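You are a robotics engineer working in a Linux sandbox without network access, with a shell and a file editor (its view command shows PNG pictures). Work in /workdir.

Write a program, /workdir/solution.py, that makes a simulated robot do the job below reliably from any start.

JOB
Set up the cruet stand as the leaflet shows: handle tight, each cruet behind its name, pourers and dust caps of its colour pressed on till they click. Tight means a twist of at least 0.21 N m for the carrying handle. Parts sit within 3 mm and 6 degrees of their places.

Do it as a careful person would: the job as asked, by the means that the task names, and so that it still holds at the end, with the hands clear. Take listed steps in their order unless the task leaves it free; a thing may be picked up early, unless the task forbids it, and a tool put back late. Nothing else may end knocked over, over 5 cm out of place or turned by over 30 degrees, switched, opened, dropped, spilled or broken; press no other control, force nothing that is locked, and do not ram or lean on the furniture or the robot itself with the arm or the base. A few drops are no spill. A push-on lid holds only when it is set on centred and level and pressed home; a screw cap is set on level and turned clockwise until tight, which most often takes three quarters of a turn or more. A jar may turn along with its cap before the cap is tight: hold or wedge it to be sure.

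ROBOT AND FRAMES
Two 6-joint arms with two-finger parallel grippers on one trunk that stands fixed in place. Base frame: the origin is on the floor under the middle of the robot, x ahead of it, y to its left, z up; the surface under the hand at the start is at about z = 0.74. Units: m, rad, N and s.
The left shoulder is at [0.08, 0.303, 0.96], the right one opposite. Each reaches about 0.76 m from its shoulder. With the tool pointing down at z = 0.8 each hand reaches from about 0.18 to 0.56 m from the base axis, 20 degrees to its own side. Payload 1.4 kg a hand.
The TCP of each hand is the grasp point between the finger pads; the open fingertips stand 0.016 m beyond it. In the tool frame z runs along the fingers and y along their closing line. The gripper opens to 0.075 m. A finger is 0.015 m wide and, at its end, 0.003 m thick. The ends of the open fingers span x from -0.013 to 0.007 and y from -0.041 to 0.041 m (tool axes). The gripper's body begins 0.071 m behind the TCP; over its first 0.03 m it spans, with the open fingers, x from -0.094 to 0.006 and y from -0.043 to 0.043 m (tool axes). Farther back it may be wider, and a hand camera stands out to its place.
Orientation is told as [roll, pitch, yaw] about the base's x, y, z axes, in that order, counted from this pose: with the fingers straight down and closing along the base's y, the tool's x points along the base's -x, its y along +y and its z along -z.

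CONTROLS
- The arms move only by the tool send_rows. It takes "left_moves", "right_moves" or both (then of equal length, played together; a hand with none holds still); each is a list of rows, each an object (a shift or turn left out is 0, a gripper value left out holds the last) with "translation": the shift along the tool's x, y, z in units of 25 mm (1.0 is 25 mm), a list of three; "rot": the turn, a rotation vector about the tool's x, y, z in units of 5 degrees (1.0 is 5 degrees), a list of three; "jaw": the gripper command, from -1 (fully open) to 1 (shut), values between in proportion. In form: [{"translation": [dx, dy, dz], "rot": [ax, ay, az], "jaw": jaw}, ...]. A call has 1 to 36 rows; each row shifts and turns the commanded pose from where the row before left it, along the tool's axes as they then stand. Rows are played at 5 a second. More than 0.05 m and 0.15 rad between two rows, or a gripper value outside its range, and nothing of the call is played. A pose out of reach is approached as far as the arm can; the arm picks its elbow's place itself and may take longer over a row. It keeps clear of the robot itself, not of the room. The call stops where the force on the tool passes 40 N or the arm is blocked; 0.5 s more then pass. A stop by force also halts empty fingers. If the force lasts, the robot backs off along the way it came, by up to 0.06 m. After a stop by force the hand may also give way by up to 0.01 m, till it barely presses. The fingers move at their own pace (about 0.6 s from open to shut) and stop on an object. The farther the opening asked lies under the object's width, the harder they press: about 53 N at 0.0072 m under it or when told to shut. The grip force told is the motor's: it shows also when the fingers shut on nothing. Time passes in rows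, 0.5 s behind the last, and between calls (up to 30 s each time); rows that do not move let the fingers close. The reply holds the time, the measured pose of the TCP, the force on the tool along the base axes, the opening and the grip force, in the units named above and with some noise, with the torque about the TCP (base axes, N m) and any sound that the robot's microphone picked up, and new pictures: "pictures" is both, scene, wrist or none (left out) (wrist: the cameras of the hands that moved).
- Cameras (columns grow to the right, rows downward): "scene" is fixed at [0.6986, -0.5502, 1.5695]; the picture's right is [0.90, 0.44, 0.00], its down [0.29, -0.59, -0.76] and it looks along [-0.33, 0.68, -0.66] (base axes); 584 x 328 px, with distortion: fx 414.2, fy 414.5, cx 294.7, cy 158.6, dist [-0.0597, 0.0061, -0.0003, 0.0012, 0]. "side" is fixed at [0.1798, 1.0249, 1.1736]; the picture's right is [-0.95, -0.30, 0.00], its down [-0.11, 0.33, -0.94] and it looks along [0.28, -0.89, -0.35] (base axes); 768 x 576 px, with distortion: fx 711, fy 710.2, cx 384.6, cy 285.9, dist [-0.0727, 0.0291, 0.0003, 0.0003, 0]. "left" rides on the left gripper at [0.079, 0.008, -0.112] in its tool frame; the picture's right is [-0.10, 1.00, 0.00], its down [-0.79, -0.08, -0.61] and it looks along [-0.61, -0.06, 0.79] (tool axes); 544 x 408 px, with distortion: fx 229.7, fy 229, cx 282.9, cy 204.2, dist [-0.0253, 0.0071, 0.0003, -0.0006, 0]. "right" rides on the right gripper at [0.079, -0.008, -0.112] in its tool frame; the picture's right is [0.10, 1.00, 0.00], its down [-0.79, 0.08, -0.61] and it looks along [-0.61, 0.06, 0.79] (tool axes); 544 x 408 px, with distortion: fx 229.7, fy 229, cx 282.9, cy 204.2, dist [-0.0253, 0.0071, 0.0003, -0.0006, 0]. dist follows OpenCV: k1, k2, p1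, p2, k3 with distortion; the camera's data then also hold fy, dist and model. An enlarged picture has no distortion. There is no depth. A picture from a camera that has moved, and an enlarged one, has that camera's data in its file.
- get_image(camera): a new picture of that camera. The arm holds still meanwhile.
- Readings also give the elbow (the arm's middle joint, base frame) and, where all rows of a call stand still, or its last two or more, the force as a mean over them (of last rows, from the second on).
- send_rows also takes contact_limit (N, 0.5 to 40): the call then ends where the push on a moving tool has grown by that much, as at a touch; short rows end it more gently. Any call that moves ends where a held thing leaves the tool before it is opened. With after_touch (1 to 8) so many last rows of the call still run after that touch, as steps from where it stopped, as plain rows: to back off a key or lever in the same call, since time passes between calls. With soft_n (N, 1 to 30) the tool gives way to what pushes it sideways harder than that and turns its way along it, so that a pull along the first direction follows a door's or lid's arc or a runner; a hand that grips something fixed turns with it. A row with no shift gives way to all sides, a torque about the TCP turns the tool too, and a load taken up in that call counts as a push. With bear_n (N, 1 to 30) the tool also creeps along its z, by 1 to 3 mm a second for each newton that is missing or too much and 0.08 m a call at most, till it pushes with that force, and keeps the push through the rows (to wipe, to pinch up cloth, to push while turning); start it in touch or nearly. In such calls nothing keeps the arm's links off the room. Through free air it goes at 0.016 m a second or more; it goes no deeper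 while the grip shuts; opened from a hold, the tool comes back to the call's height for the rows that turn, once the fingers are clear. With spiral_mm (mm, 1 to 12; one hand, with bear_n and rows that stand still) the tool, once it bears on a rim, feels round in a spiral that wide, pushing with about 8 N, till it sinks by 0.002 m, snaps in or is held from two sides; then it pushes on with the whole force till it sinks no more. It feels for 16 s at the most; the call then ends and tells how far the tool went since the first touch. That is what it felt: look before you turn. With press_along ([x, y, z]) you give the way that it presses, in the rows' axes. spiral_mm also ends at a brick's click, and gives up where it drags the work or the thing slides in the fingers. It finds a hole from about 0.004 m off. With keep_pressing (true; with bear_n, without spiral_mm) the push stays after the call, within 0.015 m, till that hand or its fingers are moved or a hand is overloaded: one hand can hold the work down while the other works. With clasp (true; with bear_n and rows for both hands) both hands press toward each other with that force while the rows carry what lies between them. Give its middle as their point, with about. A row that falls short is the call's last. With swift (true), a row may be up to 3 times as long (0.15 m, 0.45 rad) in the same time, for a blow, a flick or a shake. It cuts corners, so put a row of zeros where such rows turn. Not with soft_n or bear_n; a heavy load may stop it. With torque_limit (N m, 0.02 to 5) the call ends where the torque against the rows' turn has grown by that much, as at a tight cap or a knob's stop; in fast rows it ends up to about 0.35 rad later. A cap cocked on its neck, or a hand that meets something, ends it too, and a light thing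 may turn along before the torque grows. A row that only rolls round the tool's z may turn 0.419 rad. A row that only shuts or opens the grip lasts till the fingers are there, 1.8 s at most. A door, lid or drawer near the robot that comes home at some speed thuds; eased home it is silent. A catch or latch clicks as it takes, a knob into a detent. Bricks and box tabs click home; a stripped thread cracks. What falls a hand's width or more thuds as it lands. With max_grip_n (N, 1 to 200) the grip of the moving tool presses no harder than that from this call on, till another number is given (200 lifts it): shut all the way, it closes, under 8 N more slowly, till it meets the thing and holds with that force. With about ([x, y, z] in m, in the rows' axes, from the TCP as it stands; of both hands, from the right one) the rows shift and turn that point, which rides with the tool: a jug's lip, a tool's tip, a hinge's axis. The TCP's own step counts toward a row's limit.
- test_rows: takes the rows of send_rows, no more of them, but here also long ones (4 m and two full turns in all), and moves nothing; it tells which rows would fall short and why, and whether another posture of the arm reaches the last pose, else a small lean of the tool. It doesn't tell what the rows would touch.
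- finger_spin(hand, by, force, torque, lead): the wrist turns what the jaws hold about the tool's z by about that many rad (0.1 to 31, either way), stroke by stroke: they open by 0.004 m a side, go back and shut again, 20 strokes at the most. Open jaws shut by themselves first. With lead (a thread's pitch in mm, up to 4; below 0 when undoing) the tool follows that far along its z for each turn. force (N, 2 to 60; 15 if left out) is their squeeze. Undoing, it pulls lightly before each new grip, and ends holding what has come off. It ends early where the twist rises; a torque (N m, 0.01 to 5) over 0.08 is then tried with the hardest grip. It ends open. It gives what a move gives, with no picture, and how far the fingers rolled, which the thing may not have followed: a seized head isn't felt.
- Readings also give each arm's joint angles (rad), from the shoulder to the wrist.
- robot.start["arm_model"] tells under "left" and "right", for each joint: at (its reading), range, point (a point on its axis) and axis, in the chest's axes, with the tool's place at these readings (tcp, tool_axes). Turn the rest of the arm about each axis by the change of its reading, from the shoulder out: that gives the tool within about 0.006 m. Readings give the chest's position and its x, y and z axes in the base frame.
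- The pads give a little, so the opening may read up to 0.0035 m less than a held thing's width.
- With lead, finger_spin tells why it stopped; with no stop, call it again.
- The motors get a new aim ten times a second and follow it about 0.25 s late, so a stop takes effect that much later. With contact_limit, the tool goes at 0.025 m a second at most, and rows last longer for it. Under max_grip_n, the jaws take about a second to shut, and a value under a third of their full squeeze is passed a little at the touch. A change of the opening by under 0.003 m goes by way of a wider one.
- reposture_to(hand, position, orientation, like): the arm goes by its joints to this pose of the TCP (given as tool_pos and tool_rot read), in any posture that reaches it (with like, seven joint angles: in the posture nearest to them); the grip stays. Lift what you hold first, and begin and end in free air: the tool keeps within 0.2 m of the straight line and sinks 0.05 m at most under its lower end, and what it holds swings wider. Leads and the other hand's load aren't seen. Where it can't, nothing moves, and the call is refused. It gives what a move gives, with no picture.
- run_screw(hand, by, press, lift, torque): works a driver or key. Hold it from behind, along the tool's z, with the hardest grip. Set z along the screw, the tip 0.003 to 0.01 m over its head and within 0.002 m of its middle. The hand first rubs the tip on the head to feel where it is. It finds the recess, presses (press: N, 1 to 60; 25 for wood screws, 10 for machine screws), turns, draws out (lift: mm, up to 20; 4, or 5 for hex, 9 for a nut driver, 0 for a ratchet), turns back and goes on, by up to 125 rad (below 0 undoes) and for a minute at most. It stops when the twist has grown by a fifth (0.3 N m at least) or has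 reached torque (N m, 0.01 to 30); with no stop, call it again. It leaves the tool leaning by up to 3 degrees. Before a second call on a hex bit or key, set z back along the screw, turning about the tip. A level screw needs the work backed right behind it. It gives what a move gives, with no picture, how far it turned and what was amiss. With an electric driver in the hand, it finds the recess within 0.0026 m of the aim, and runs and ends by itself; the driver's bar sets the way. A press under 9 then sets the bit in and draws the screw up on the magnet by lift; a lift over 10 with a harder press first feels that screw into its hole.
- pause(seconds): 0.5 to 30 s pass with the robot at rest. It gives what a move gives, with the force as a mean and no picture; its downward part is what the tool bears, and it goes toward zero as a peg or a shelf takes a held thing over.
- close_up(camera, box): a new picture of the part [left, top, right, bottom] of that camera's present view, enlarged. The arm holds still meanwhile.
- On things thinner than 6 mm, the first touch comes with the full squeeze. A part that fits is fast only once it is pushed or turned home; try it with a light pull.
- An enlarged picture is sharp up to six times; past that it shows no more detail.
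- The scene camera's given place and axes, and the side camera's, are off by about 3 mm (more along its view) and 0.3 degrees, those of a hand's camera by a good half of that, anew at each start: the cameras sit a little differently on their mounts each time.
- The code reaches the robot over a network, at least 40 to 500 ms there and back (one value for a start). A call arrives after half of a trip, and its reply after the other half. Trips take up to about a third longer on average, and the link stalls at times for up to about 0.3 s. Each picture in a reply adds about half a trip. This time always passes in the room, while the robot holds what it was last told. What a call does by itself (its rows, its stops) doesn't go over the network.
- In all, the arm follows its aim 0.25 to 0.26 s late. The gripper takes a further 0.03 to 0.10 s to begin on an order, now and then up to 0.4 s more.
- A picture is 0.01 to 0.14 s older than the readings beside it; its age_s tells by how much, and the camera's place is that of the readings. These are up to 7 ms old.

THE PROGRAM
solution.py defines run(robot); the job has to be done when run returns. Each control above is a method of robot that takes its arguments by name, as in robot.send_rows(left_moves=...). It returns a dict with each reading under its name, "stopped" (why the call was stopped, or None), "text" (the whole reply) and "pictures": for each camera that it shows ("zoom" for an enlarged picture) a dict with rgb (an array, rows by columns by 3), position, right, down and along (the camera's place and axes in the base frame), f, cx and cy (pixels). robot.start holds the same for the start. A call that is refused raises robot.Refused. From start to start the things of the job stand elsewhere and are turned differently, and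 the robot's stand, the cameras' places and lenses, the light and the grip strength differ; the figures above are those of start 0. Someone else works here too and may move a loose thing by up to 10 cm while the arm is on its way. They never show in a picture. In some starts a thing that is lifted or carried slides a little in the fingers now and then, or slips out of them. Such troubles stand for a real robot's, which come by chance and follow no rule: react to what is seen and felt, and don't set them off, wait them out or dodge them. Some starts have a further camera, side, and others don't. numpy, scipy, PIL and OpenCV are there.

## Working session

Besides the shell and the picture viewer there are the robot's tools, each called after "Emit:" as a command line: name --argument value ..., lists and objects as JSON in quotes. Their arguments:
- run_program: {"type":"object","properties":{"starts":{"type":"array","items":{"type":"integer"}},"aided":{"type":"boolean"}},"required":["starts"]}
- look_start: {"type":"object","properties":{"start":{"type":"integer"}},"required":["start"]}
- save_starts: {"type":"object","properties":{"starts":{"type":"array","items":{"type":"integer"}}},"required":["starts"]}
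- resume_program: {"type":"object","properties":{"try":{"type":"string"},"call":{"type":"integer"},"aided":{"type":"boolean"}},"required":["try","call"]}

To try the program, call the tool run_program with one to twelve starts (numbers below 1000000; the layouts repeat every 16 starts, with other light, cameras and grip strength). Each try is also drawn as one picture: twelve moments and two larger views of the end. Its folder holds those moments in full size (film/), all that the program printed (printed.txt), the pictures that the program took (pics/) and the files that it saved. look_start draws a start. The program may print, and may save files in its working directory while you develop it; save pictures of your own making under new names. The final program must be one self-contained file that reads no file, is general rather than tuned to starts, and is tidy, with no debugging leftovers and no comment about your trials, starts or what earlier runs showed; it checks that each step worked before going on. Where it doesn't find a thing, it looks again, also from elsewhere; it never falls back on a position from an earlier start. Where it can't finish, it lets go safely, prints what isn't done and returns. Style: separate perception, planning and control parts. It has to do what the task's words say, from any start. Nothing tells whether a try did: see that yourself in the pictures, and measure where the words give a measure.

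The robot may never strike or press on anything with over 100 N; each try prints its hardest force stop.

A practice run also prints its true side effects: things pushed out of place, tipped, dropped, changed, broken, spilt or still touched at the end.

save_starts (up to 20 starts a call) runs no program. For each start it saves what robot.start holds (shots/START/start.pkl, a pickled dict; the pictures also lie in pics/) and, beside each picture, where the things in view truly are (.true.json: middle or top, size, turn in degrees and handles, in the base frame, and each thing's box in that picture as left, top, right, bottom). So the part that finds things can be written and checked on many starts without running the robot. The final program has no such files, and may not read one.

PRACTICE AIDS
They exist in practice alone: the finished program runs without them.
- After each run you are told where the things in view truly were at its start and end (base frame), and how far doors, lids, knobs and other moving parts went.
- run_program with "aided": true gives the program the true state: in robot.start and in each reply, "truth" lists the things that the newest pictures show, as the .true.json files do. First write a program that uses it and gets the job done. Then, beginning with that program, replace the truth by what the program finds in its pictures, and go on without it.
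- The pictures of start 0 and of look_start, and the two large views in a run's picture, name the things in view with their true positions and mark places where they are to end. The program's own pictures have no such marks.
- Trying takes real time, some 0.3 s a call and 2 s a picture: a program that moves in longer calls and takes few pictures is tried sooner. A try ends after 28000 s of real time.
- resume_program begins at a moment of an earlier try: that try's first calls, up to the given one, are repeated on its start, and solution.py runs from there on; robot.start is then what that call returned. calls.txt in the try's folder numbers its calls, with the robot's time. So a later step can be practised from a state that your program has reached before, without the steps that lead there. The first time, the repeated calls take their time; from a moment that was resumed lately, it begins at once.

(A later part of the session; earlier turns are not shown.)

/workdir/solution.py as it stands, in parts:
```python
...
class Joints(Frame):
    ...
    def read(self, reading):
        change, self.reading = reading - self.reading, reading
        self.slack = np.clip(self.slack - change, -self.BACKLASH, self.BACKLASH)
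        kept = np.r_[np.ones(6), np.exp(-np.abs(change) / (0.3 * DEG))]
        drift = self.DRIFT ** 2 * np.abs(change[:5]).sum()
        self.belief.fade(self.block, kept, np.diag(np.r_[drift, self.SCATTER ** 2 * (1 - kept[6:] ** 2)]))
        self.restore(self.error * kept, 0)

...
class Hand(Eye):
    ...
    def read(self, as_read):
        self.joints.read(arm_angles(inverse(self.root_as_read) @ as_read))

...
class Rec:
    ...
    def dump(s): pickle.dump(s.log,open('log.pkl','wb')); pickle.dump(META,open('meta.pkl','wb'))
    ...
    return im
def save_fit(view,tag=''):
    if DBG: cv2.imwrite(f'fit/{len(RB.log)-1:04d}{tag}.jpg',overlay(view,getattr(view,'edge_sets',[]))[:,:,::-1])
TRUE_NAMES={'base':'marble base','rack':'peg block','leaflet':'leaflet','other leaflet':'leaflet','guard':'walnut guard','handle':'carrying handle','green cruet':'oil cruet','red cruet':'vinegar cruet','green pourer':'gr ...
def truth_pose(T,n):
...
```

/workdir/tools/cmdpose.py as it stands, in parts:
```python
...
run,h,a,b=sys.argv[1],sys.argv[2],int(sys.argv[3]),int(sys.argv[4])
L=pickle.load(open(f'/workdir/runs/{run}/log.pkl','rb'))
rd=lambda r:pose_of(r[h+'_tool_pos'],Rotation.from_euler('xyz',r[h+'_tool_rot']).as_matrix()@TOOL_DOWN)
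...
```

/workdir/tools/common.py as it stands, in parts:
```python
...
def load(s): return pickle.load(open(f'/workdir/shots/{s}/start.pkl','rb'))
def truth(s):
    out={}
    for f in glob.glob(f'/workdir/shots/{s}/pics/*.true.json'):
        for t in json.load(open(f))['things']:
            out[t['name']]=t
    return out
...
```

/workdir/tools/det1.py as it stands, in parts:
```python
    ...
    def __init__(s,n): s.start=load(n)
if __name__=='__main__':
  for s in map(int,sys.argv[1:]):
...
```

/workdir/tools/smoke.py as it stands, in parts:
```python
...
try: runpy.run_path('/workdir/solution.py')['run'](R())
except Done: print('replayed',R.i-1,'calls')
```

```bash
cd /workdir && cat src/h_plan.py
```

```text
# ======================================================================================
# Planning: free room, routes, grasps and viewpoints
# ======================================================================================

TRUNK = trunk_shape()
WALL_BEHIND_LEAFLET = Shape().solid_box(550, 50, 0, 700, y=270)
FAR = 0.03
GRIP_POINT = np.array([-1.5, 0, 10]) * MM
FINGER_ENDS = np.array([[6, 0, 16], [-8, 0, 16]]) * MM
MAX_OPENING, RELEASE_PLAY = 0.075, 0.012
HOVER, LEAD_IN = 0.045, 0.018
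GRIPPER_BALLS = np.array([(-44, 0, -130), (-45, 0, -70), (-5, 0, -15), (70, 0, -120)]) * MM
BALL_RADII = np.array([42, 35, 48, 55, 55, 60, 55, 55, 55, 80, 50, 35]) * MM

# Grip: the tool's pose in a part's frame, and the part's width there. Transfer: who takes a part and how,
# with the tool's poses at which it is put down.
Grip = namedtuple('Grip', 'pose width')
Transfer = namedtuple('Transfer', 'cost hand grip onward')
NO_TRANSFER = Transfer(np.inf, None, None, None)


def distance_to(things, points, within=FAR):
    """Distance from the points to the nearest of the things (shape, pose); exact up to 'within'."""
    flat = points.reshape(-1, 3)
    nearest = np.full(len(flat), within)
    for shape, pose in things:
        local = carry(inverse(pose), flat)
        near = np.nonzero(np.all((local > shape.low - within) & (local < shape.high + within), axis=1))[0]
        nearest[near] = np.minimum(nearest[near], shape.distance(local[near]))
    return nearest.reshape(points.shape[:-1])


def placed(parts):
    return [(part.shape, part.pose) for part in parts]


def sight(eyes, points, parts):
    """For each eye, the share of the points that no part hides."""
    shares = np.linspace(0.02, 0.8, 28)[:, None, None, None] ** 1.5
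    blocked = distance_to(placed(parts), points + shares * (eyes[:, None] - points), MM) < 0
    return 1 - blocked.any(axis=0).mean(axis=1)


def arm_balls(hand, poses):
    """Centres of the coarse balls (BALL_RADII) that fill the arm at each tool pose, from the wrist's on."""
    q = hand.posture(poses)
    level = np.c_[np.cos(q[:, 0]), np.sin(q[:, 0]), np.zeros(len(q))]
    shoulder, pitch = q[:, 1:2], q[:, 1:4].sum(axis=1, keepdims=True) - np.pi
    ahead, above = level * np.cos(pitch) - UP * np.sin(pitch), level * np.sin(pitch) + UP * np.cos(pitch)
    wrist = poses[:, :3, 3] - poses[:, :3, :3] @ WRIST_TO_TCP
    bend = wrist + WRIST_DROP * above
    root = hand.root_as_read[:3, 3]
    elbow = root + level * (SHOULDER_OUT + UPPER_ARM * np.sin(shoulder)) + UP * UPPER_ARM * np.cos(shoulder)
    links = [wrist + 0.065 * ahead, wrist - 0.03 * ahead] + [bend + share * (elbow - bend) for share in (0, 0.33, 0.66, 1)]
    links += [elbow + share * (root - elbow) for share in (0.33, 0.66)]
    return np.stack(links + [poses[:, :3, 3] + poses[:, :3, :3] @ ball for ball in GRIPPER_BALLS], axis=1)


class Room:
    """The room that a hand has among the obstacles, with a given opening and with what it carries.
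    The other arm counts at the tool poses given for it."""

    def __init__(self, hand, obstacles, opening, load=None, other_at=None):
        self.hand, self.things = hand, placed(obstacles) + [(TRUNK, np.eye(4))]
        self.things += [(WALL_BEHIND_LEAFLET, thing.pose) for thing in obstacles if thing.kind is KINDS['leaflet']]
        self.spheres = gripper_spheres(round(opening / MM))
        if load is not None:
            skin = carry(load.local, load.shape.skin)
            self.spheres = np.vstack([self.spheres, np.c_[skin, np.zeros(len(skin))]])
        self.tips = np.nonzero(self.spheres[:, 2] > -0.005)[0]
        self.least_margin = np.clip(hand.margin(hand.tool.pose) - 0.02, -0.05, 0.03)
        self.other_arm = None if other_at is None else arm_balls(hand.other, np.array(other_at))

    def arm_gap(self, balls):
        gaps = norm(balls[:, :, None, None] - self.other_arm) - BALL_RADII[:, None, None] - BALL_RADII
        return gaps.min(axis=(1, 2, 3), initial=1.0)

    def clearance(self, poses, support=None):
        """Least distance to anything at each tool pose, up to FAR; -1 out of reach.
        Given a support's height, the fingertips may come close to that level."""
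        result = np.full(len(poses), -1.0)
        reached = self.hand.margin(poses) > self.least_margin
        poses = poses[reached]
        balls = arm_balls(self.hand, poses)
        points = self.spheres[:, :3] @ poses[:, :3, :3].transpose(0, 2, 1) + poses[:, None, :3, 3]
        if support is not None:
            heights = points[:, self.tips, 2] - support
            points[:, self.tips, 2] += np.where((heights > 0.002) & (heights < 0.012), 0.012 - heights, 0)
        points, radii = np.concatenate([points, balls[:, :3]], axis=1), np.r_[self.spheres[:, 3], BALL_RADII[:3]]
        gaps = np.minimum(distance_to(self.things, points, FAR + 0.02), points[..., 2] - TABLE_Z) - radii
        result[reached] = np.minimum(np.where(gaps + radii >= FAR + 0.02, FAR, gaps).min(axis=1), FAR)
        if self.other_arm is not None:
            result[reached] = np.minimum(result[reached], self.arm_gap(balls))
        return result


def heading_of(hand, pose):
    """The azimuth of the tool, counted the way the wrist can turn."""
    reach = pose[:3, 3] - hand.root.position
    azimuth = np.arctan2(reach[1], reach[0])
    return azimuth + wrap(np.arctan2(-pose[0, 1], pose[1, 1]) - azimuth)


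def blend(hand, start, end, shares):
    """Poses between two; a held thing that is upright at both stays upright."""
    headings = [heading_of(hand, pose) for pose in (start, end)]
    first, last = (rot_z(-heading) @ pose[:3, :3] for heading, pose in zip(headings, (start, end)))
    tip = vector_of(last @ first.T)
    return np.array([pose_of(start[:3, 3] + share * (end[:3, 3] - start[:3, 3]),
                             rot_z(np.interp(share, (0, 1), headings)) @ rot_of(share * tip) @ first) for share in shares])


def span(hand, start, end):
    """About how far the farthest part of the hand travels between two poses."""
    turn = abs(heading_of(hand, end) - heading_of(hand, start)) + abs(lean_of(end) - lean_of(start))
    return norm(end[:3, 3] - start[:3, 3]) + 0.12 * turn


def straight(hand, start, end, step):
    count = int(np.ceil(span(hand, start, end) / step + 1e-6))
    return blend(hand, start, end, np.arange(1, count + 1) / count)


def plan_route(room, start, goal, rng):
    """Corner poses of a free way to the goal, or None. Near its ends it may be as tight as they are."""
    hand = room.hand
    ends = np.array([start, goal])
    tight = room.clearance(ends)
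    if tight[1] == -1:
        return None

    def free(poses, margin):
        from_ends = norm(poses[:, None, :3, 3] - ends[:, :3, 3])
        needed = np.minimum(margin, (np.maximum(tight, -0.01) - 0.002 + 0.25 * from_ends).min(axis=1))
        clearance = room.clearance(poses)
        pulling_out = (tight[0] < 0) & (margin < 0.01) & (clearance > -1) & (norm(poses[:, :2, 3] - start[:2, 3]) < MM)
        return (clearance >= needed) | pulling_out | (tight[0] == -1) & (from_ends[:, 0] < 0.03)

    for margin, samples in ((0.022, 0), (0.022, 120), (0.014, 200), (0.008, 250)):
        nodes = [raised(pose, height) for pose in ends for height in (0.03, 0.06, 0.11)]
        for pose in blend(hand, start, goal, rng.choice([0, 0.3, 0.5, 0.7, 1], samples)):
            position = rng.uniform(ends[:, :3, 3].min(axis=0) - 0.13, ends[:, :3, 3].max(axis=0) + 0.13)
            position[2] = TABLE_Z + rng.uniform(0.08, 0.30)
            nodes.append(pose_of(position, rot_z(rng.normal(0, 0.3)) @ pose[:3, :3] @ rot_y(rng.normal(0, 0.12))))
        nodes = np.array(nodes)
        nodes = np.concatenate([ends, nodes[free(nodes, margin + 0.004)][:70]])
        headings = np.array([heading_of(hand, node) for node in nodes])
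        costs = norm(nodes[:, None, :3, 3] - nodes[:, :3, 3]) + 0.05 * np.abs(headings[:, None] - headings) + 0.03
        checked = set()
        for _ in range(250):
            before = dijkstra(costs, directed=False, indices=1, return_predecessors=True)[1]
            way = [0]
            while before[way[-1]] >= 0:
                way.append(before[way[-1]])
            if len(way) == 1:
                break
            for a, b in set(zip(way, way[1:])) - checked:
                if not free(straight(hand, nodes[a], nodes[b], 0.012), margin).all():
                    costs[a, b] = costs[b, a] = 0
                    break
                checked.add((a, b))
            else:
                return nodes[way[1:]]
    return None


def grips_on(kind, holds, tilts):
    """Ways to close the fingers across a part, with their tips down to a hold's floor; each with its tilt and offset."""
    for (width, floor), tilt, offset in product(holds, tilts, kind.offsets):
        rotation = tool_rotation(0, tilt)
        drop = -((FINGER_ENDS - GRIP_POINT) @ rotation[2]).min()
        pose = pose_of((offset, 0, floor + drop) - rotation @ GRIP_POINT, rotation)
        spheres = gripper_spheres(round(width / MM))
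        if (kind.shape.distance(carry(pose, spheres[:, :3])) - spheres[:, 3]).min() > -MM:
            yield Grip(pose, width), tilt, offset


def spins_of(kind):
    return np.array([spin(angle) for angle in np.arange(0, 2 * np.pi - 1e-6, kind.symmetry or 10 * DEG)])


def backed_off(pose, distance):
    """The pose drawn away from what lies between the fingers: upward and back along them."""
    return shifted(pose, unit(UP - pose[:3, 2]) * distance)


def comfort(hand, poses, clearance, wanted=0.012):
    """A cost, 0 at best, for poses that are tight or near the joints' limits; inf where they won't do."""
    cost = 3 * np.maximum(1 - clearance / wanted, 0) ** 2 + 2 * np.maximum(1 - hand.margin(poses) / 0.3, 0) ** 2
    return np.where(clearance > 0.002, cost, np.inf)


def sweep_costs(room, poses, moves, support=None):
    """The worst comfort of each pose over some moves from it."""
    costs = np.zeros(len(poses))
    for move in moves:
        open_ = np.nonzero(np.isfinite(costs))[0]
        if len(open_):
            moved = np.array([move(pose) for pose in poses[open_]])
            costs[open_] = np.maximum(costs[open_], comfort(room.hand, moved, room.clearance(moved, support)))
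    return costs


def approach_opening(width):
    return min(width + 0.018, MAX_OPENING)


def best_pick(hand, part, pose, grip, others):
    """The cost of taking the part with this grip where it rests at the pose, and the grip from its best side."""
    spins = spins_of(part.kind)
    poses = pose @ spins @ grip.pose
    room = Room(hand, others, approach_opening(grip.width))
    moves = [lambda tool, d=d: backed_off(tool, d) for d in (0, 0.02, HOVER)] + [lambda tool: raised(tool, part.kind.lift)]
    support = pose[2, 3] if lean_of(pose) < 0.5 else carry(pose, part.shape.skin)[:, 2].min()
    costs = sweep_costs(room, poses, moves, max(support, TABLE_Z))
    if np.isfinite(costs).any():
        eyes = np.array([backed_off(tool, HOVER) for tool in poses]) @ hand.camera.local[:, 3]
        marks = carry(pose @ grip.pose, np.array([[x, y, 0.006] for x in (-0.006, 0.006) for y in (-0.006, 0.006)]))
        costs += 0.7 * (1 - sight(eyes[:, :3], marks, others))
    for failed in (tool for user, tool in part.failed_grasps if user is hand):
        costs += 0.8 * np.exp(-(norm((poses - failed)[:, :3, :3].reshape(-1, 9)) / 0.8) ** 2)
    return costs.min(), Grip(spins[costs.argmin()] @ grip.pose, grip.width)


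def place_costs(hand, part, grip, seat, others):
    """The costs of putting the part on its seat from each side."""
    poses = seat.pose @ spins_of(part.kind) @ grip.pose
    room = Room(hand, others, grip.width + RELEASE_PLAY)
    moves = [lambda tool, d=d: raised(tool, d) for d in (0, seat.depth / 2, seat.depth + LEAD_IN)]
    moves += [lambda tool, d=d: backed_off(tool, d) for d in (0.02, HOVER)]
    costs = sweep_costs(room, poses, moves, TABLE_Z)
    if np.isfinite(costs).any():
        eyes = poses @ hand.camera.local[:, 3] + np.r_[UP * seat.depth, 0]
        marks = seat.mouth + np.array([[x, y, 0] for x in (-0.01, 0.01) for y in (-0.01, 0.01)])
        costs += 0.7 * (1 - sight(eyes[:, :3], marks, [other for other in others if other is not seat.host]))
    return costs


def best_side(hand, part, grip, seat, others):
    """The part's turns on its seat that the hand goes through, the angle of that clockwise stroke, and its cost."""
    spins, costs = spins_of(part.kind), place_costs(hand, part, grip, seat, others)
    best = (spins[:1], 0.0, np.inf)
    for first in np.nonzero(np.isfinite(costs))[0]:
        for steps in range(4, 19) if seat.screwed else [0]:
            stroke = (first - np.arange(steps + 1)) % len(costs)
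            cost = costs[stroke].max() / 2 + costs[stroke].mean() / 2 + (8 / steps if steps else 0)
            if cost < best[2]:
                best = (spins[stroke[::4]], steps * 2 * np.pi / len(costs), cost)
    return best


def placing(cost, hand, grip, part, seat, others):
    """A transfer with the cost of putting the part on the seat added."""
    sides, _, extra = best_side(hand, part, grip, seat, others)
    return Transfer(cost + extra, hand, grip, seat.pose @ sides @ grip.pose)


def feasible(transfers):
    return sorted((transfer for transfer in transfers if np.isfinite(transfer.cost)), key=lambda transfer: transfer.cost)


def seatings(hands, part, seat, others):
    """The hands and grips with which the part can go on its seat, cheapest first."""
    grips = grips_on(part.kind, part.kind.holds[:1], np.arange(-10, 11) * 0.15)
    return feasible(placing(1.5 * (tilt - seat.best_tilt) ** 2 + 20 * abs(offset), hand, grip, part, seat, others)
                    for (grip, tilt, offset), hand in product(grips, hands))


def plan_transfer(part, pose, seatings, others):
    """That of the seatings which suits best for taking the part where it rests at the pose."""
    best = NO_TRANSFER
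    for cost, hand, grip, onward in seatings:
        if cost < best.cost:
            extra, grip = best_pick(hand, part, pose, grip, others)
            if cost + extra < best.cost:
                best = Transfer(cost + extra, hand, grip, onward)
    return best


def spare_seat(base, pose):
    """A place on the table or in the rack at which to put a part down."""
    return Seat(base, inverse(base.pose) @ pose, [0])


def spare_spots(part, others, table, rng):
    """Resting poses for the part between places that are known to be on the table; roomy and near ones first."""
    rests = [part.kind.rests[way] for way in (['lying'] if 'in the rack' in part.kind.rests else part.kind.rests)]
    places = rng.dirichlet(np.full(len(table), 0.2), 300) @ table * (1, 1, 0)
    spots = [pose_of(place, rot_z(rng.uniform(0, 2 * np.pi))) @ rests[index % len(rests)] for index, place in enumerate(places)]
    gaps = np.array([distance_to(placed(others), carry(spot, part.shape.skin), 0.07).min() for spot in spots])
    costs = 0.15 * norm(places[:, :2] - part.position[:2]) - gaps
    return [spots[index] for index in np.argsort(costs) if gaps[index] > 0.02]


def plan_detour(hands, part, seatings, base, others, spots):
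    """The transfer to that of the spots from which the part goes best to its seat, and that spot."""
    grips = grips_on(part.kind, part.kind.holds, np.arange(-8, 9) * 0.3)
    picks = [(hand, offset, *best_pick(hand, part, part.pose, grip, others)) for (grip, _, offset), hand in product(grips, hands)]
    picks = feasible(Transfer(cost + 20 * abs(offset), hand, grip, None) for hand, offset, cost, grip in picks)
    best, best_spot = NO_TRANSFER, None
    for count, spot in enumerate(spots[:80] if picks else ()):
        if best.cost < picks[0].cost + seatings[0].cost + 0.06 * count:
            break
        onward = plan_transfer(part, spot, seatings, others).cost
        for cost, hand, grip, _ in picks:
            if cost + onward < best.cost:
                transfer = placing(cost + onward, hand, grip, part, spare_seat(base, spot), others)
                best, best_spot = (transfer, spot) if transfer.cost < best.cost else (best, best_spot)
    return best, best_spot


def plan_overlook(room, pose):
    """The pose raised toward the height at which the hand clears any loose thing, as far as there is room."""
    lowest = (carry(pose, room.spheres[:, :3])[:, 2] - room.spheres[:, 3]).min()
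    poses = np.array([raised(pose, rise) for rise in np.linspace(max(TABLE_Z + 0.15 - lowest, 0), 0, 6)])
    return poses[np.argmax(np.r_[room.clearance(poses[:-1]) > 0.012, True])]


def view_poses(hand, target, distances):
    """Tool poses that show the target clear of the fingers, with their lines of sight and distances."""
    mount = hand.camera.local
    rotations = np.array([tool_rotation(azimuth, tilt) for azimuth in np.arange(24) * np.pi / 12 for tilt in np.arange(6) * 0.2])
    rotations, distances = np.repeat(rotations, len(distances), axis=0), np.tile(distances, len(rotations))
    lines = rotations @ mount[:3, :3] @ unit(np.array([0, -0.38, 1]))
    poses = np.tile(np.eye(4), (len(lines), 1, 1))
    poses[:, :3, :3], poses[:, :3, 3] = rotations, target - lines * distances[:, None] - rotations @ mount[:3, 3]
    reached = hand.margin(poses) > 0.05
    return poses[reached], lines[reached], distances[reached]


def sameness(lines, target, eyes):
    """How nearly each line of sight repeats those from the eyes."""
    return sum(np.exp(-(norm(lines - unit(target - eye)) / 0.45) ** 2) for eye in eyes)


def best_view(room, poses, costs, marks, things):
    hand = room.hand
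    costs = costs + [span(hand, hand.tool.pose, pose) for pose in poses]
    costs += comfort(hand, poses, room.clearance(poses) - 0.012, 0.018)
    usable = np.nonzero(np.isfinite(costs))[0]
    hidden = 1 - sight((poses[usable] @ hand.camera.local[:, 3])[:, :3], marks, things)
    return poses[usable[np.argmin(costs[usable] + 3 * hidden)]] if len(usable) else None


def plan_view(hand, part, things, seen_from=(), lowest=TABLE_Z):
    """A tool pose near the present one that shows the part well, from a side not used yet; or None."""
    target = carry(part.pose, part.shape.middle)
    poses, lines, distances = view_poses(hand, target, max(0.17, 2.3 * part.shape.radius) * 1.25 ** np.arange(7))
    costs = 1.5 * np.log(distances) + 2 * sameness(lines, target, seen_from) + np.where(poses[:, 2, 3] > lowest, 0, np.inf)
    marks = carry(part.pose, part.shape.skin[::max(1, len(part.shape.skin) // 12)]) + UP * 0.002
    room = Room(hand, things, hand.opening, other_at=[hand.other.tool.pose])
    return best_view(room, poses, costs, marks, [thing for thing in things if thing is not part])


def plan_lookout(hand, seat, things, working_poses):
    """A tool pose out of the other arm's way, from which to watch the seat across that hand's line of sight."""
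    room = Room(hand, things, hand.opening, other_at=[hand.other.tool.pose, *working_poses])
    poses, lines, distances = view_poses(hand, seat.mouth, np.arange(0.3, 0.85, 0.05))
    gaps = room.arm_gap(arm_balls(hand, poses))
    costs = 1.5 * np.log(distances) + 3 * np.maximum(1 - gaps / 0.1, 0) ** 2 + np.where(poses[:, 2, 3] > 0.93, 0, np.inf)
    costs += 3 * sameness(lines, seat.mouth, [hand.other.camera.position])
    marks = seat.mouth + np.array([[x, y, z] for x in (-1, 1) for y in (-1, 1) for z in (-1, 2)]) * 0.008
    return best_view(room, poses, costs, marks, [thing for thing in things if thing not in (seat.host, hand.other.load)])


def plan_retreat(hand, working_poses):
    """Where the hand is to wait while the other goes through these poses: where it is, if that leaves room."""
    other, side = hand.other, np.sign(hand.root.position[1])
    corners = [other.tool.pose, *working_poses]
    way = np.concatenate([straight(other, start, end, 0.05) for start, end in zip(corners, corners[1:])])
    places = [hand.tool.pose]
    for azimuth in side * np.array([0, 0.45, 0.9]):
        places.append(pose_of(hand.root.position + rot_z(azimuth) @ (0.21, 0, 0.04), tool_rotation(azimuth, 0.1)))
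    gaps = Room(hand, [], hand.opening, other_at=[*way, *(raised(pose, 0.08) for pose in way)]).arm_gap(arm_balls(hand, np.array(places)))
    return places[np.argmax(np.minimum(gaps, 0.05))]
```

```bash
cd /workdir && ls; ls runs | tail -15; grep 'GIVEN UP' runs/016_*/dbg.txt; cat tools/d.sh
```

```text
__pycache__
build.sh
old
pics
runs
shots
solution.py
src
start0
tools
v
015_start57
015_start58
015_start63
016_start48
016_start49
016_start50
016_start51
016_start52
016_start53
016_start54
016_start55
016_start56
016_start57
016_start58
016_start63
runs/016_start49/dbg.txt:[413] GIVEN UP green cruet [0.403, -0.068, 0.022] -111.0 90
runs/016_start51/dbg.txt:[174] GIVEN UP handle [0.57, -0.251, 0.767] 162.0 103
runs/016_start54/dbg.txt:[79] GIVEN UP guard [0.383, 0.145, 0.789] -90.0 46
runs/016_start56/dbg.txt:[411] GIVEN UP green pourer [0.45, -0.056, 0.789] -92.0 28
runs/016_start58/dbg.txt:[948] GIVEN UP green pourer [0.435, -0.163, 0.789] -104.0 27
runs/016_start58/dbg.txt:[1390] GIVEN UP red cap [0.424, 0.088, 0.927] 148.0 0
runs/016_start63/dbg.txt:[737] GIVEN UP green pourer [0.552, 0.047, 0.899] -98.0 0
#!/bin/bash
# d.sh RUN a b [fit] : the debug lines between two calls
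awk -F'[][]' -v a=$2 -v b=$3 '$2>=a && $2<=b' /workdir/runs/$1/dbg.txt | if [ -z "$4" ]; then grep -v '   fit'; else cat; fi | cut -c1-170
```

```bash
cd /workdir && nproc && free -g | head -2 && cat > tools/cases.py <<'E'
# replays a logged run with its own program and saves the input of every find_again
import sys,pickle,os,numpy as np
run=sys.argv[1]; L=pickle.load(open(f'/workdir/runs/{run}/log.pkl','rb'))
G={'__name__':'sol'}; exec(compile(open(f'/workdir/runs/{run}/solution.py').read(),'sol','exec'),G)
class Done(BaseException): pass
class R:
    start=L[0][2]; i=0
    class Refused(Exception): pass
    def __getattr__(s,n):
        def f(**k):
            R.i+=1
            if R.i>=len(L) or L[R.i][0]!=n: raise Done
            return dict(L[R.i][2])
        return f
cases=[]; W=G['World']; f0=W.find_again
def fa(s,part,views):
    c=dict(run=run,call=R.i,name=part.name,last=part.pose,truth=G['RB'].truth.get(G['TRUE_NAMES'][part.name.replace(' leaflet','')]),
      known={n:p.pose for n,p in s.parts.items() if not p.lost},table=s.table,
      views=[dict(eye=v.eye.name,f=v.f,centre=v.centre,size=v.size,rgb=v.rgb.astype(np.uint8),cast=v.cast,pose=v.pose,blind=v.blind.astype(np.float16)) for v in views])
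    f0(s,part,views); c['found']=None if part.lost else part.pose; cases.append(c)
W.find_again=fa
G['Rec'].dump=lambda s:None; G['save_fit']=lambda *a:None
os.makedirs(f'/tmp/cases/{run}',exist_ok=True); os.chdir(f'/tmp/cases/{run}')
try: G['run'](R())
except Done: pass
print(run,'replayed',R.i,'of',len(L),len(cases),'cases',file=sys.stderr); pickle.dump(cases,open(f'/tmp/cases/{run}.pkl','wb'))
E
(ls runs | grep ^016_ | OMP_NUM_THREADS=1 OPENBLAS_NUM_THREADS=1 xargs -P 4 -I{} sh -c 'python tools/cases.py {} >/dev/null' ) 2> /tmp/cases.log &
sleep 2; echo started
```

```text
2
               total        used        free      shared  buff/cache   available
Mem:               3           0           3           0           0           3
started
```

```bash
cd /workdir && pkill xargs; pkill -f cases.py; du -sh runs/016_*/log.pkl | tr '\n' ' '; df -h /workdir /tmp | tail -2; du -sh runs
```

```text
151M	runs/016_start48/log.pkl 151M	runs/016_start49/log.pkl 124M	runs/016_start50/log.pkl 211M	runs/016_start51/log.pkl 253M	runs/016_start52/log.pkl 163M	runs/016_start53/log.pkl 39M	runs/016_start54/log.pkl 140M	runs/016_start55/log.pkl 155M	runs/016_start56/log.pkl 130M	runs/016_start57/log.pkl 493M	runs/016_start58/log.pkl 251M	runs/016_start63/log.pkl /dev/vda        252G   11G   71G  14% /
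/dev/vda        252G   11G   71G  14% /
9.1G	runs
```

```bash
cd /workdir && (ls runs | grep ^016_ | OMP_NUM_THREADS=1 OPENBLAS_NUM_THREADS=1 xargs -P 2 -I{} sh -c 'python tools/cases.py {} >/dev/null' ) 2> /tmp/cases.log &
cd /workdir && cat src/a_geometry.py src/b_arm.py
```

```text
from collections import namedtuple
from functools import lru_cache
from itertools import product

import cv2
import numpy as np
from scipy.ndimage import distance_transform_edt
from scipy.sparse.csgraph import dijkstra
from scipy.spatial import ConvexHull
from scipy.spatial.transform import Rotation

MM = 0.001
DEG = np.pi / 180
UP = np.array([0.0, 0.0, 1.0])


# ======================================================================================
# Geometry: poses are 4 x 4 matrices in the robot's base frame
# ======================================================================================

def rot_x(a):
    c, s = np.cos(a), np.sin(a)
    return np.array([[1, 0, 0], [0, c, -s], [0, s, c]])


def rot_y(a):
    c, s = np.cos(a), np.sin(a)
    return np.array([[c, 0, s], [0, 1, 0], [-s, 0, c]])


def rot_z(a):
    c, s = np.cos(a), np.sin(a)
    return np.array([[c, -s, 0], [s, c, 0], [0, 0, 1]])


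def rot_of(vector):
    return cv2.Rodrigues(np.array(vector, float))[0]


def vector_of(rotation):
    return Rotation.from_matrix(rotation).as_rotvec()


def pose_of(position=(0, 0, 0), rotation=np.eye(3)):
    pose = np.eye(4)
    pose[:3, :3], pose[:3, 3] = rotation, position
    return pose


def inverse(pose):
    return pose_of(-pose[:3, :3].T @ pose[:3, 3], pose[:3, :3].T)


def carry(pose, points):
    return np.asarray(points) @ pose[:3, :3].T + pose[:3, 3]


def shifted(pose, shift):
    return pose_of(pose[:3, 3] + shift, pose[:3, :3])


def raised(pose, height):
    return shifted(pose, UP * height)


def nudged(pose, step):
    """The pose shifted by step[:3] and turned by step[3:] about its own origin."""
    return pose_of(pose[:3, 3] + step[:3], rot_of(step[3:]) @ pose[:3, :3])


def step_between(start, end):
    return np.r_[end[:3, 3] - start[:3, 3], vector_of(end[:3, :3] @ start[:3, :3].T)]


def spin(angle):
    return pose_of(rotation=rot_z(angle))


def turned_about(axis, angle, pose):
    """The pose turned about the upright through a point."""
    return pose_of(axis) @ spin(angle) @ pose_of(-axis) @ pose


def unit(vector):
    return vector / max(norm(vector), 1e-12)


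def yaw_of(pose):
    return np.arctan2(pose[1, 0], pose[0, 0])


def lean_of(pose):
    return np.arccos(np.clip(pose[2, 2], -1, 1))


def wrap(angle, period=2 * np.pi):
    return (angle + period / 2) % period - period / 2


def norm(vectors):
    return np.linalg.norm(vectors, axis=-1)


# ======================================================================================
# Arm kinematics, in the frame of the arm's root; both arms share these angles:
# azimuth, shoulder, elbow, wrist pitch, wrist yaw, roll
# ======================================================================================

TOOL_DOWN = np.diag([-1.0, 1.0, -1.0])
SHOULDER_OUT, UPPER_ARM, FOREARM, WRIST_DROP = 0.02, 0.264, np.array([0.245, 0, 0.06]), 0.074
WRIST_TO_TCP = np.array([0.044, 0, 0.1663])
JOINT_LOW = np.array([-1.9, -1.0, 0.5, -1.536, -1.45, -2.059])
JOINT_HIGH = np.array([1.9, 2.0, 2.8, 1.536, 1.45, 2.059])


def tool_rotation(azimuth, tilt):
    """Fingers tilted from straight down toward the azimuth, closing level and across it."""
    return rot_z(azimuth) @ rot_y(-tilt) @ TOOL_DOWN


def arm_chain(q):
    """The tool's pose, and a point on and the direction of each joint's axis."""
    plane = rot_z(q[0])
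    shoulder = plane[:, 0] * SHOULDER_OUT
    elbow = shoulder + plane @ rot_y(q[1])[:, 2] * UPPER_ARM
    forearm_end = elbow + plane @ rot_y(q[1] + q[2] - np.pi / 2) @ FOREARM
    link = plane @ rot_y(q[1] + q[2] + q[3] - np.pi)
    wrist = forearm_end - link[:, 2] * WRIST_DROP
    rotation = link @ rot_x(q[4]) @ rot_z(q[5]) @ TOOL_DOWN
    points = np.array([np.zeros(3), shoulder, elbow, forearm_end, wrist, wrist])
    axes = np.array([UP, plane[:, 1], plane[:, 1], plane[:, 1], link[:, 0], -rotation[:, 2]])
    return pose_of(wrist + rotation @ WRIST_TO_TCP, rotation), points, axes


def arm_jacobian(q, point):
    """Velocity of a point that rides with the tool, and the tool's turn, for each joint (6 x 6)."""
    _, points, axes = arm_chain(q)
    return np.c_[np.cross(axes, point - points), axes].T


def arm_angles(poses):
    """Joint angles (elbow up) for tool poses; out of reach, the elbow's falls below its range."""
    x, y, z = np.moveaxis(poses[..., :3, 3] - poses[..., :3, :3] @ WRIST_TO_TCP, -1, 0)
    azimuth = np.arctan2(y, x)
    c, s = np.cos(azimuth)[..., None], np.sin(azimuth)[..., None]
    row_x, row_y, row_z = np.moveaxis(poses[..., :3, :3] @ TOOL_DOWN, -2, 0)
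    ahead, aside = c * row_x + s * row_y, c * row_y - s * row_x
    pitch = np.arctan2(ahead[..., 2], row_z[..., 2])
    out = np.hypot(x, y) - SHOULDER_OUT + WRIST_DROP * np.sin(pitch)
    up = z + WRIST_DROP * np.cos(pitch)
    forearm = norm(FOREARM)
    cosine = (out ** 2 + up ** 2 - UPPER_ARM ** 2 - forearm ** 2) / (2 * UPPER_ARM * forearm)
    bend = np.arccos(np.clip(cosine, -1, 1))
    shoulder = np.arctan2(out, up) - np.arctan2(forearm * np.sin(bend), UPPER_ARM + forearm * np.cos(bend))
    elbow = bend + np.arctan2(FOREARM[2], FOREARM[0])
    return np.stack([azimuth, shoulder, elbow, pitch + np.pi - shoulder - elbow,
                     -np.arcsin(np.clip(aside[..., 2], -1, 1)), np.arctan2(aside[..., 0], aside[..., 1])], axis=-1)


def joint_margin(q):
    return np.minimum(q - JOINT_LOW, JOINT_HIGH - q).min(axis=-1)
```

```bash
cd /workdir && cat src/c_shapes.py
```

```text
# ======================================================================================
# Perception: solid models
# ======================================================================================

# Looks of each surface, as (log red/green, log blue/green, log brightness): mean and spread.
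PALETTE = {
    'table': ((-0.12, 0.17, 4.62), (0.06, 0.06, 0.45)),
    'gripper': ((0.02, 0.04, 4.02), (0.06, 0.06, 0.40)),
    'marble': ((0.04, 0.00, 5.12), (0.05, 0.05, 0.30)),
    'marble side': ((0.03, 0.02, 4.65), (0.06, 0.06, 0.40)),
    'green': ((-0.37, -0.54, 4.32), (0.15, 0.20, 0.45)),
    'red': ((0.85, 0.05, 4.20), (0.25, 0.10, 0.48)),
    'green glass': ((-0.13, -0.25, 4.43), (0.11, 0.14, 0.32)),
    'red glass': ((0.27, -0.04, 4.42), (0.14, 0.07, 0.32)),
    'brass': ((0.29, -0.83, 4.32), (0.11, 0.28, 0.55)),
    'walnut': ((0.26, -0.12, 4.15), (0.09, 0.08, 0.40)),
    'walnut side': ((0.23, -0.09, 3.77), (0.09, 0.08, 0.40)),
    'beech': ((0.30, -0.30, 4.85), (0.08, 0.10, 0.35)),
    'beech side': ((0.29, -0.30, 4.43), (0.08, 0.10, 0.35)),
    'steel': ((0.02, 0.03, 4.30), (0.08, 0.07, 0.60)),
    'rubber': ((0.02, 0.07, 3.73), (0.07, 0.07, 0.40)),
    'paper': ((0.04, -0.01, 5.08), (0.06, 0.05, 0.35)),
}
SURFACE = {name: index for index, name in enumerate(PALETTE)}
SURFACE_MEAN = np.array([mean for mean, _ in PALETTE.values()], np.float32)
SURFACE_SPREAD = np.array([spread for _, spread in PALETTE.values()], np.float32)


class Shape:
    """A rigid model, built from sizes in mm: surfaces and edges to be seen, and solids to keep clear of."""

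    def __init__(self):
        self.faces, self.cones, self.holes, self.lines, self.rings = [], [], [], [], []
        self.solids, self.skin = [], np.zeros((0, 3))

    def solid_box(self, half_x, half_y, z0, z1, x=0, y=0, rotation=np.eye(3)):
        place = pose_of(rotation @ np.array([x, y, (z0 + z1) / 2]) * MM, rotation)
        half = np.array([half_x, half_y, (z1 - z0) / 2]) * MM
        self.solids.append((inverse(place), half))
        ticks = [np.linspace(-size, size, 2 + int(size / 0.008)) for size in half]
        grid = np.stack(np.meshgrid(*ticks), axis=-1).reshape(-1, 3)
        return self.cover(carry(place, grid[np.isclose(np.abs(grid), half).sum(axis=1) >= 2]))

    def solid_rods(self, *rods, x=0, y=0):
        """Upright cylinders, each as (radius, bottom, top)."""
        ring = np.array([rot_z(angle)[:, 0] for angle in np.arange(10) * np.pi / 5])
        for radius, z0, z1 in np.array(rods) * MM:
            middle = np.array([x * MM, y * MM, (z0 + z1) / 2])
            self.solids.append((pose_of(-middle), np.array([radius, (z1 - z0) / 2])))
            for z in np.linspace(z0, z1, 2 + int((z1 - z0) / 0.02)):
                self.cover(ring * radius + (*middle[:2], z))
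        return self

    def cover(self, points):
        self.skin = np.vstack([self.skin, points])
        self.low, self.high = self.skin.min(axis=0), self.skin.max(axis=0)
        self.middle, self.radius = (self.low + self.high) / 2, norm(self.high - self.low) / 2
        return self

    def distance(self, points):
        nearest = np.full(len(points), np.inf)
        for place, half in self.solids:
            local = np.abs(carry(place, points))
            gaps = (local if len(half) == 3 else np.c_[norm(local[:, :2]), local[:, 2]]) - half
            nearest = np.minimum(nearest, norm(np.maximum(gaps, 0)) + np.minimum(gaps.max(axis=1), 0))
        return nearest

    def face(self, corner, side_a, side_b, surface, triangle=False):
        corner, side_a, side_b = (np.array(v) * MM for v in (corner, side_a, side_b))
        dual = np.linalg.inv(np.array([side_a, side_b, np.cross(side_a, side_b)]))
        self.faces.append((corner, dual, triangle, SURFACE[surface]))
        return self

    def outline(self, corners, trust):
        corners = np.array(corners) * MM
        self.lines += [(corners[i - 1], corners[i], trust) for i in range(len(corners))]

    def patch(self, x0, x1, y0, y1, z, surface, trust=1.0):
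        self.outline([(x0, y0, z), (x1, y0, z), (x1, y1, z), (x0, y1, z)], trust)
        return self.face((x0, y0, z), (x1 - x0, 0, 0), (0, y1 - y0, 0), surface)

    def walls(self, half_x, half_y, z0, z1, surface, trust=1.0, y=0):
        corners = np.array([(-half_x, -half_y), (half_x, -half_y), (half_x, half_y), (-half_x, half_y)])
        corners = corners + (0, y)
        for here, there in zip(corners, np.roll(corners, 1, axis=0)):
            self.face((*here, z0), (*(there - here), 0), (0, 0, z1 - z0), surface)
            self.lines.append((np.r_[here, z0] * MM, np.r_[here, z1] * MM, trust))
        return self

    def block(self, half_x, half_y, z0, z1, top, side, trust=1.0, y=0):
        self.patch(-half_x, half_x, y - half_y, y + half_y, z1, top, trust)
        self.patch(-half_x, half_x, y - half_y, y + half_y, z0, side, trust)
        return self.walls(half_x, half_y, z0, z1, side, trust, y)

    def lathe(self, profile, x=0, y=0):
        """A turned surface: rows of (radius, height, surface up to the next row, trust in its edges)."""
        for (r0, z0, surface, trust), (r1, z1, *_) in zip(profile, profile[1:]):
            self.cones.append((*(np.array([x, y, r0, z0, r1, z1]) * MM), SURFACE[surface], trust))
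        trusts = [row[3] for row in profile[:-1]]
        for (r, z, *_), before, after in zip(profile, [0] + trusts, trusts + [0]):
            if r > 0:
                self.rings.append((*(np.array([x, y, r, z]) * MM), max(before, after)))
        return self

    def bore(self, x, y, radius, z0, z1, surface, trust=1.0):
        self.holes.append((*(np.array([x, y, radius, z0, z1]) * MM), 2))
        return self.lathe([(radius, z0, surface, trust), (radius, z1)], x, y)

    def square_bore(self, half, z0, z1, surface, trust=1.0):
        self.holes.append((0, 0, half * MM, z0 * MM, z1 * MM, np.inf))
        for z in (z0, z1):
            self.outline([(-half, -half, z), (half, -half, z), (half, half, z), (-half, half, z)], trust)
        return self.walls(half, half, z0, z1, surface, trust)

    def hull(self, points, surface):
        points = np.array(points, float)
        for a, b, c in points[ConvexHull(points).simplices]:
            self.face(a, b - a, c - a, surface, triangle=True)
        return self

    def cast(self, eye, rays):
        """Distance along each ray (in ray lengths) to the first hit, and the surface there."""
        reach, surfaces = [], []
        with np.errstate(all='ignore'):
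            if self.faces:
                corner, dual, triangle, surface = (np.array(column) for column in zip(*self.faces))
                start = np.einsum('fi,fij->jf', eye - corner, dual)
                t = -start[2] / (rays @ dual[:, :, 2].T)
                a, b = (start[k] + t * (rays @ dual[:, :, k].T) for k in (0, 1))
                hit = (t > 0) & (a >= 0) & (b >= 0) & (np.where(triangle, a + b, np.maximum(a, b)) <= 1)
                ray, face = np.nonzero(hit)
                point = eye + t[ray, face, None] * rays[ray]
                for x, y, radius, z0, z1, order in self.holes:
                    inside = np.linalg.norm(point[:, :2] - (x, y), order, axis=1) < radius - 1e-6
                    inside &= (point[:, 2] > z0 - 1e-6) & (point[:, 2] < z1 + 1e-6)
                    hit[ray[inside], face[inside]] = False
                reach.append(np.where(hit, t, np.inf))
                surfaces.append(surface)
            if self.cones:
                x, y, r0, z0, r1, z1, surface, _ = np.array(self.cones).T
                dx, dy, dz = rays.T[:, :, None]
                ex, ey, slope = eye[0] - x, eye[1] - y, (r1 - r0) / (z1 - z0)
                at_eye = r0 + slope * (eye[2] - z0)
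                a = dx * dx + dy * dy - (slope * dz) ** 2
                b = ex * dx + ey * dy - at_eye * slope * dz
                root = np.sqrt(b * b - a * (ex * ex + ey * ey - at_eye ** 2))
                t = (z0 - eye[2]) / dz
                radius = np.hypot(ex + t * dx, ey + t * dy)
                best = np.where((z0 == z1) & (t > 0) & ((radius - r0) * (radius - r1) <= 0), t, np.inf)
                for t in ((-b - root) / a, (-b + root) / a):
                    z = eye[2] + t * dz
                    best = np.where((t > 0) & (t < best) & ((z - z0) * (z - z1) < 0), t, best)
                reach.append(best)
                surfaces.append(surface.astype(int))
        reach = np.hstack(reach)
        return reach.min(axis=1), np.hstack(surfaces)[reach.argmin(axis=1)]

    def edges(self, eye, spacing):
        """Points, directions and trust along all creases, and along the outlines seen from the eye."""
        lines = list(self.lines)
        for x, y, r0, z0, r1, z1, _, trust in self.cones:
            if z0 != z1:
                cosine = (r0 + (r1 - r0) * (eye[2] - z0) / (z1 - z0)) / np.hypot(eye[0] - x, eye[1] - y)
                for sign in (-1, 1) if abs(cosine) < 1 else ():
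                    angle = np.arctan2(eye[1] - y, eye[0] - x) + sign * np.arccos(cosine)
                    out = np.array([np.cos(angle), np.sin(angle), 0])
                    lines.append(((x, y, z0) + r0 * out, (x, y, z1) + r1 * out, trust))
        rows = []
        for start, end, trust in lines:
            length = norm(end - start)
            count = int(round(length / spacing)) if trust else 0
            along = (np.arange(count)[:, None] + 0.5) / max(count, 1)
            rows.append(np.c_[start + along * (end - start), np.tile([*(end - start) / length, trust], (count, 1))])
        for x, y, r, z, trust in self.rings:
            angle = np.linspace(0, 2 * np.pi, max(12, int(2 * np.pi * r / spacing)) if trust else 0, endpoint=False)
            c, s, one = np.cos(angle), np.sin(angle), np.ones_like(angle)
            rows.append(np.c_[x + r * c, y + r * s, z * one, -s, c, 0 * one, trust * one])
        rows = np.vstack(rows)
        return rows[:, :3], rows[:, 3:6], rows[:, 6]
```

```bash
sleep 500; cat /tmp/cases.log; ps aux | grep cases.py | head
```

```text
016_start48 replayed 641 of 642 6 cases
016_start49 replayed 541 of 542 12 cases
016_start50 replayed 636 of 637 3 cases
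016_start51 replayed 644 of 645 14 cases
agent     6770  0.0  0.0   3660  2384 ?        S    23:39   0:00 xargs -P 2 -I{} sh -c python tools/cases.py {} >/dev/null
agent     6815  0.0  0.1   5260  4140 ?        S    23:44   0:00 sh -c python tools/cases.py 016_start52 >/dev/null
agent     6820  0.0  0.1   5260  4176 ?        S    23:47   0:00 sh -c python tools/cases.py 016_start53 >/dev/null
agent     6825  0.0  0.0   4324  2632 ?        S    23:48   0:00 grep cases.py
```

```bash
cd /workdir; cat /tmp/cases.log; ps aux | grep cases.py | head -5; diff -rq src /tmp/src_backup_5; ls /tmp/cases
```

```text
016_start48 replayed 641 of 642 6 cases
016_start49 replayed 541 of 542 12 cases
016_start50 replayed 636 of 637 3 cases
016_start51 replayed 644 of 645 14 cases
016_start52 replayed 1009 of 1010 15 cases
016_start54 replayed 81 of 82 5 cases
016_start53 replayed 657 of 658 9 cases
016_start55 replayed 650 of 651 6 cases
016_start56 replayed 561 of 562 9 cases
016_start57 replayed 603 of 604 4 cases
016_start63 replayed 926 of 927 19 cases
016_start58 replayed 1396 of 1397 45 cases
agent     6969  0.0  0.0   4324  2600 ?        S    00:10   0:00 grep cases.py
016_start48
016_start48.pkl
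016_start49
016_start49.pkl
016_start50
016_start50.pkl
016_start51
016_start51.pkl
016_start52
016_start52.pkl
016_start53
016_start53.pkl
016_start54
016_start54.pkl
016_start55
016_start55.pkl
016_start56
016_start56.pkl
016_start57
016_start57.pkl
016_start58
016_start58.pkl
016_start63
016_start63.pkl
```

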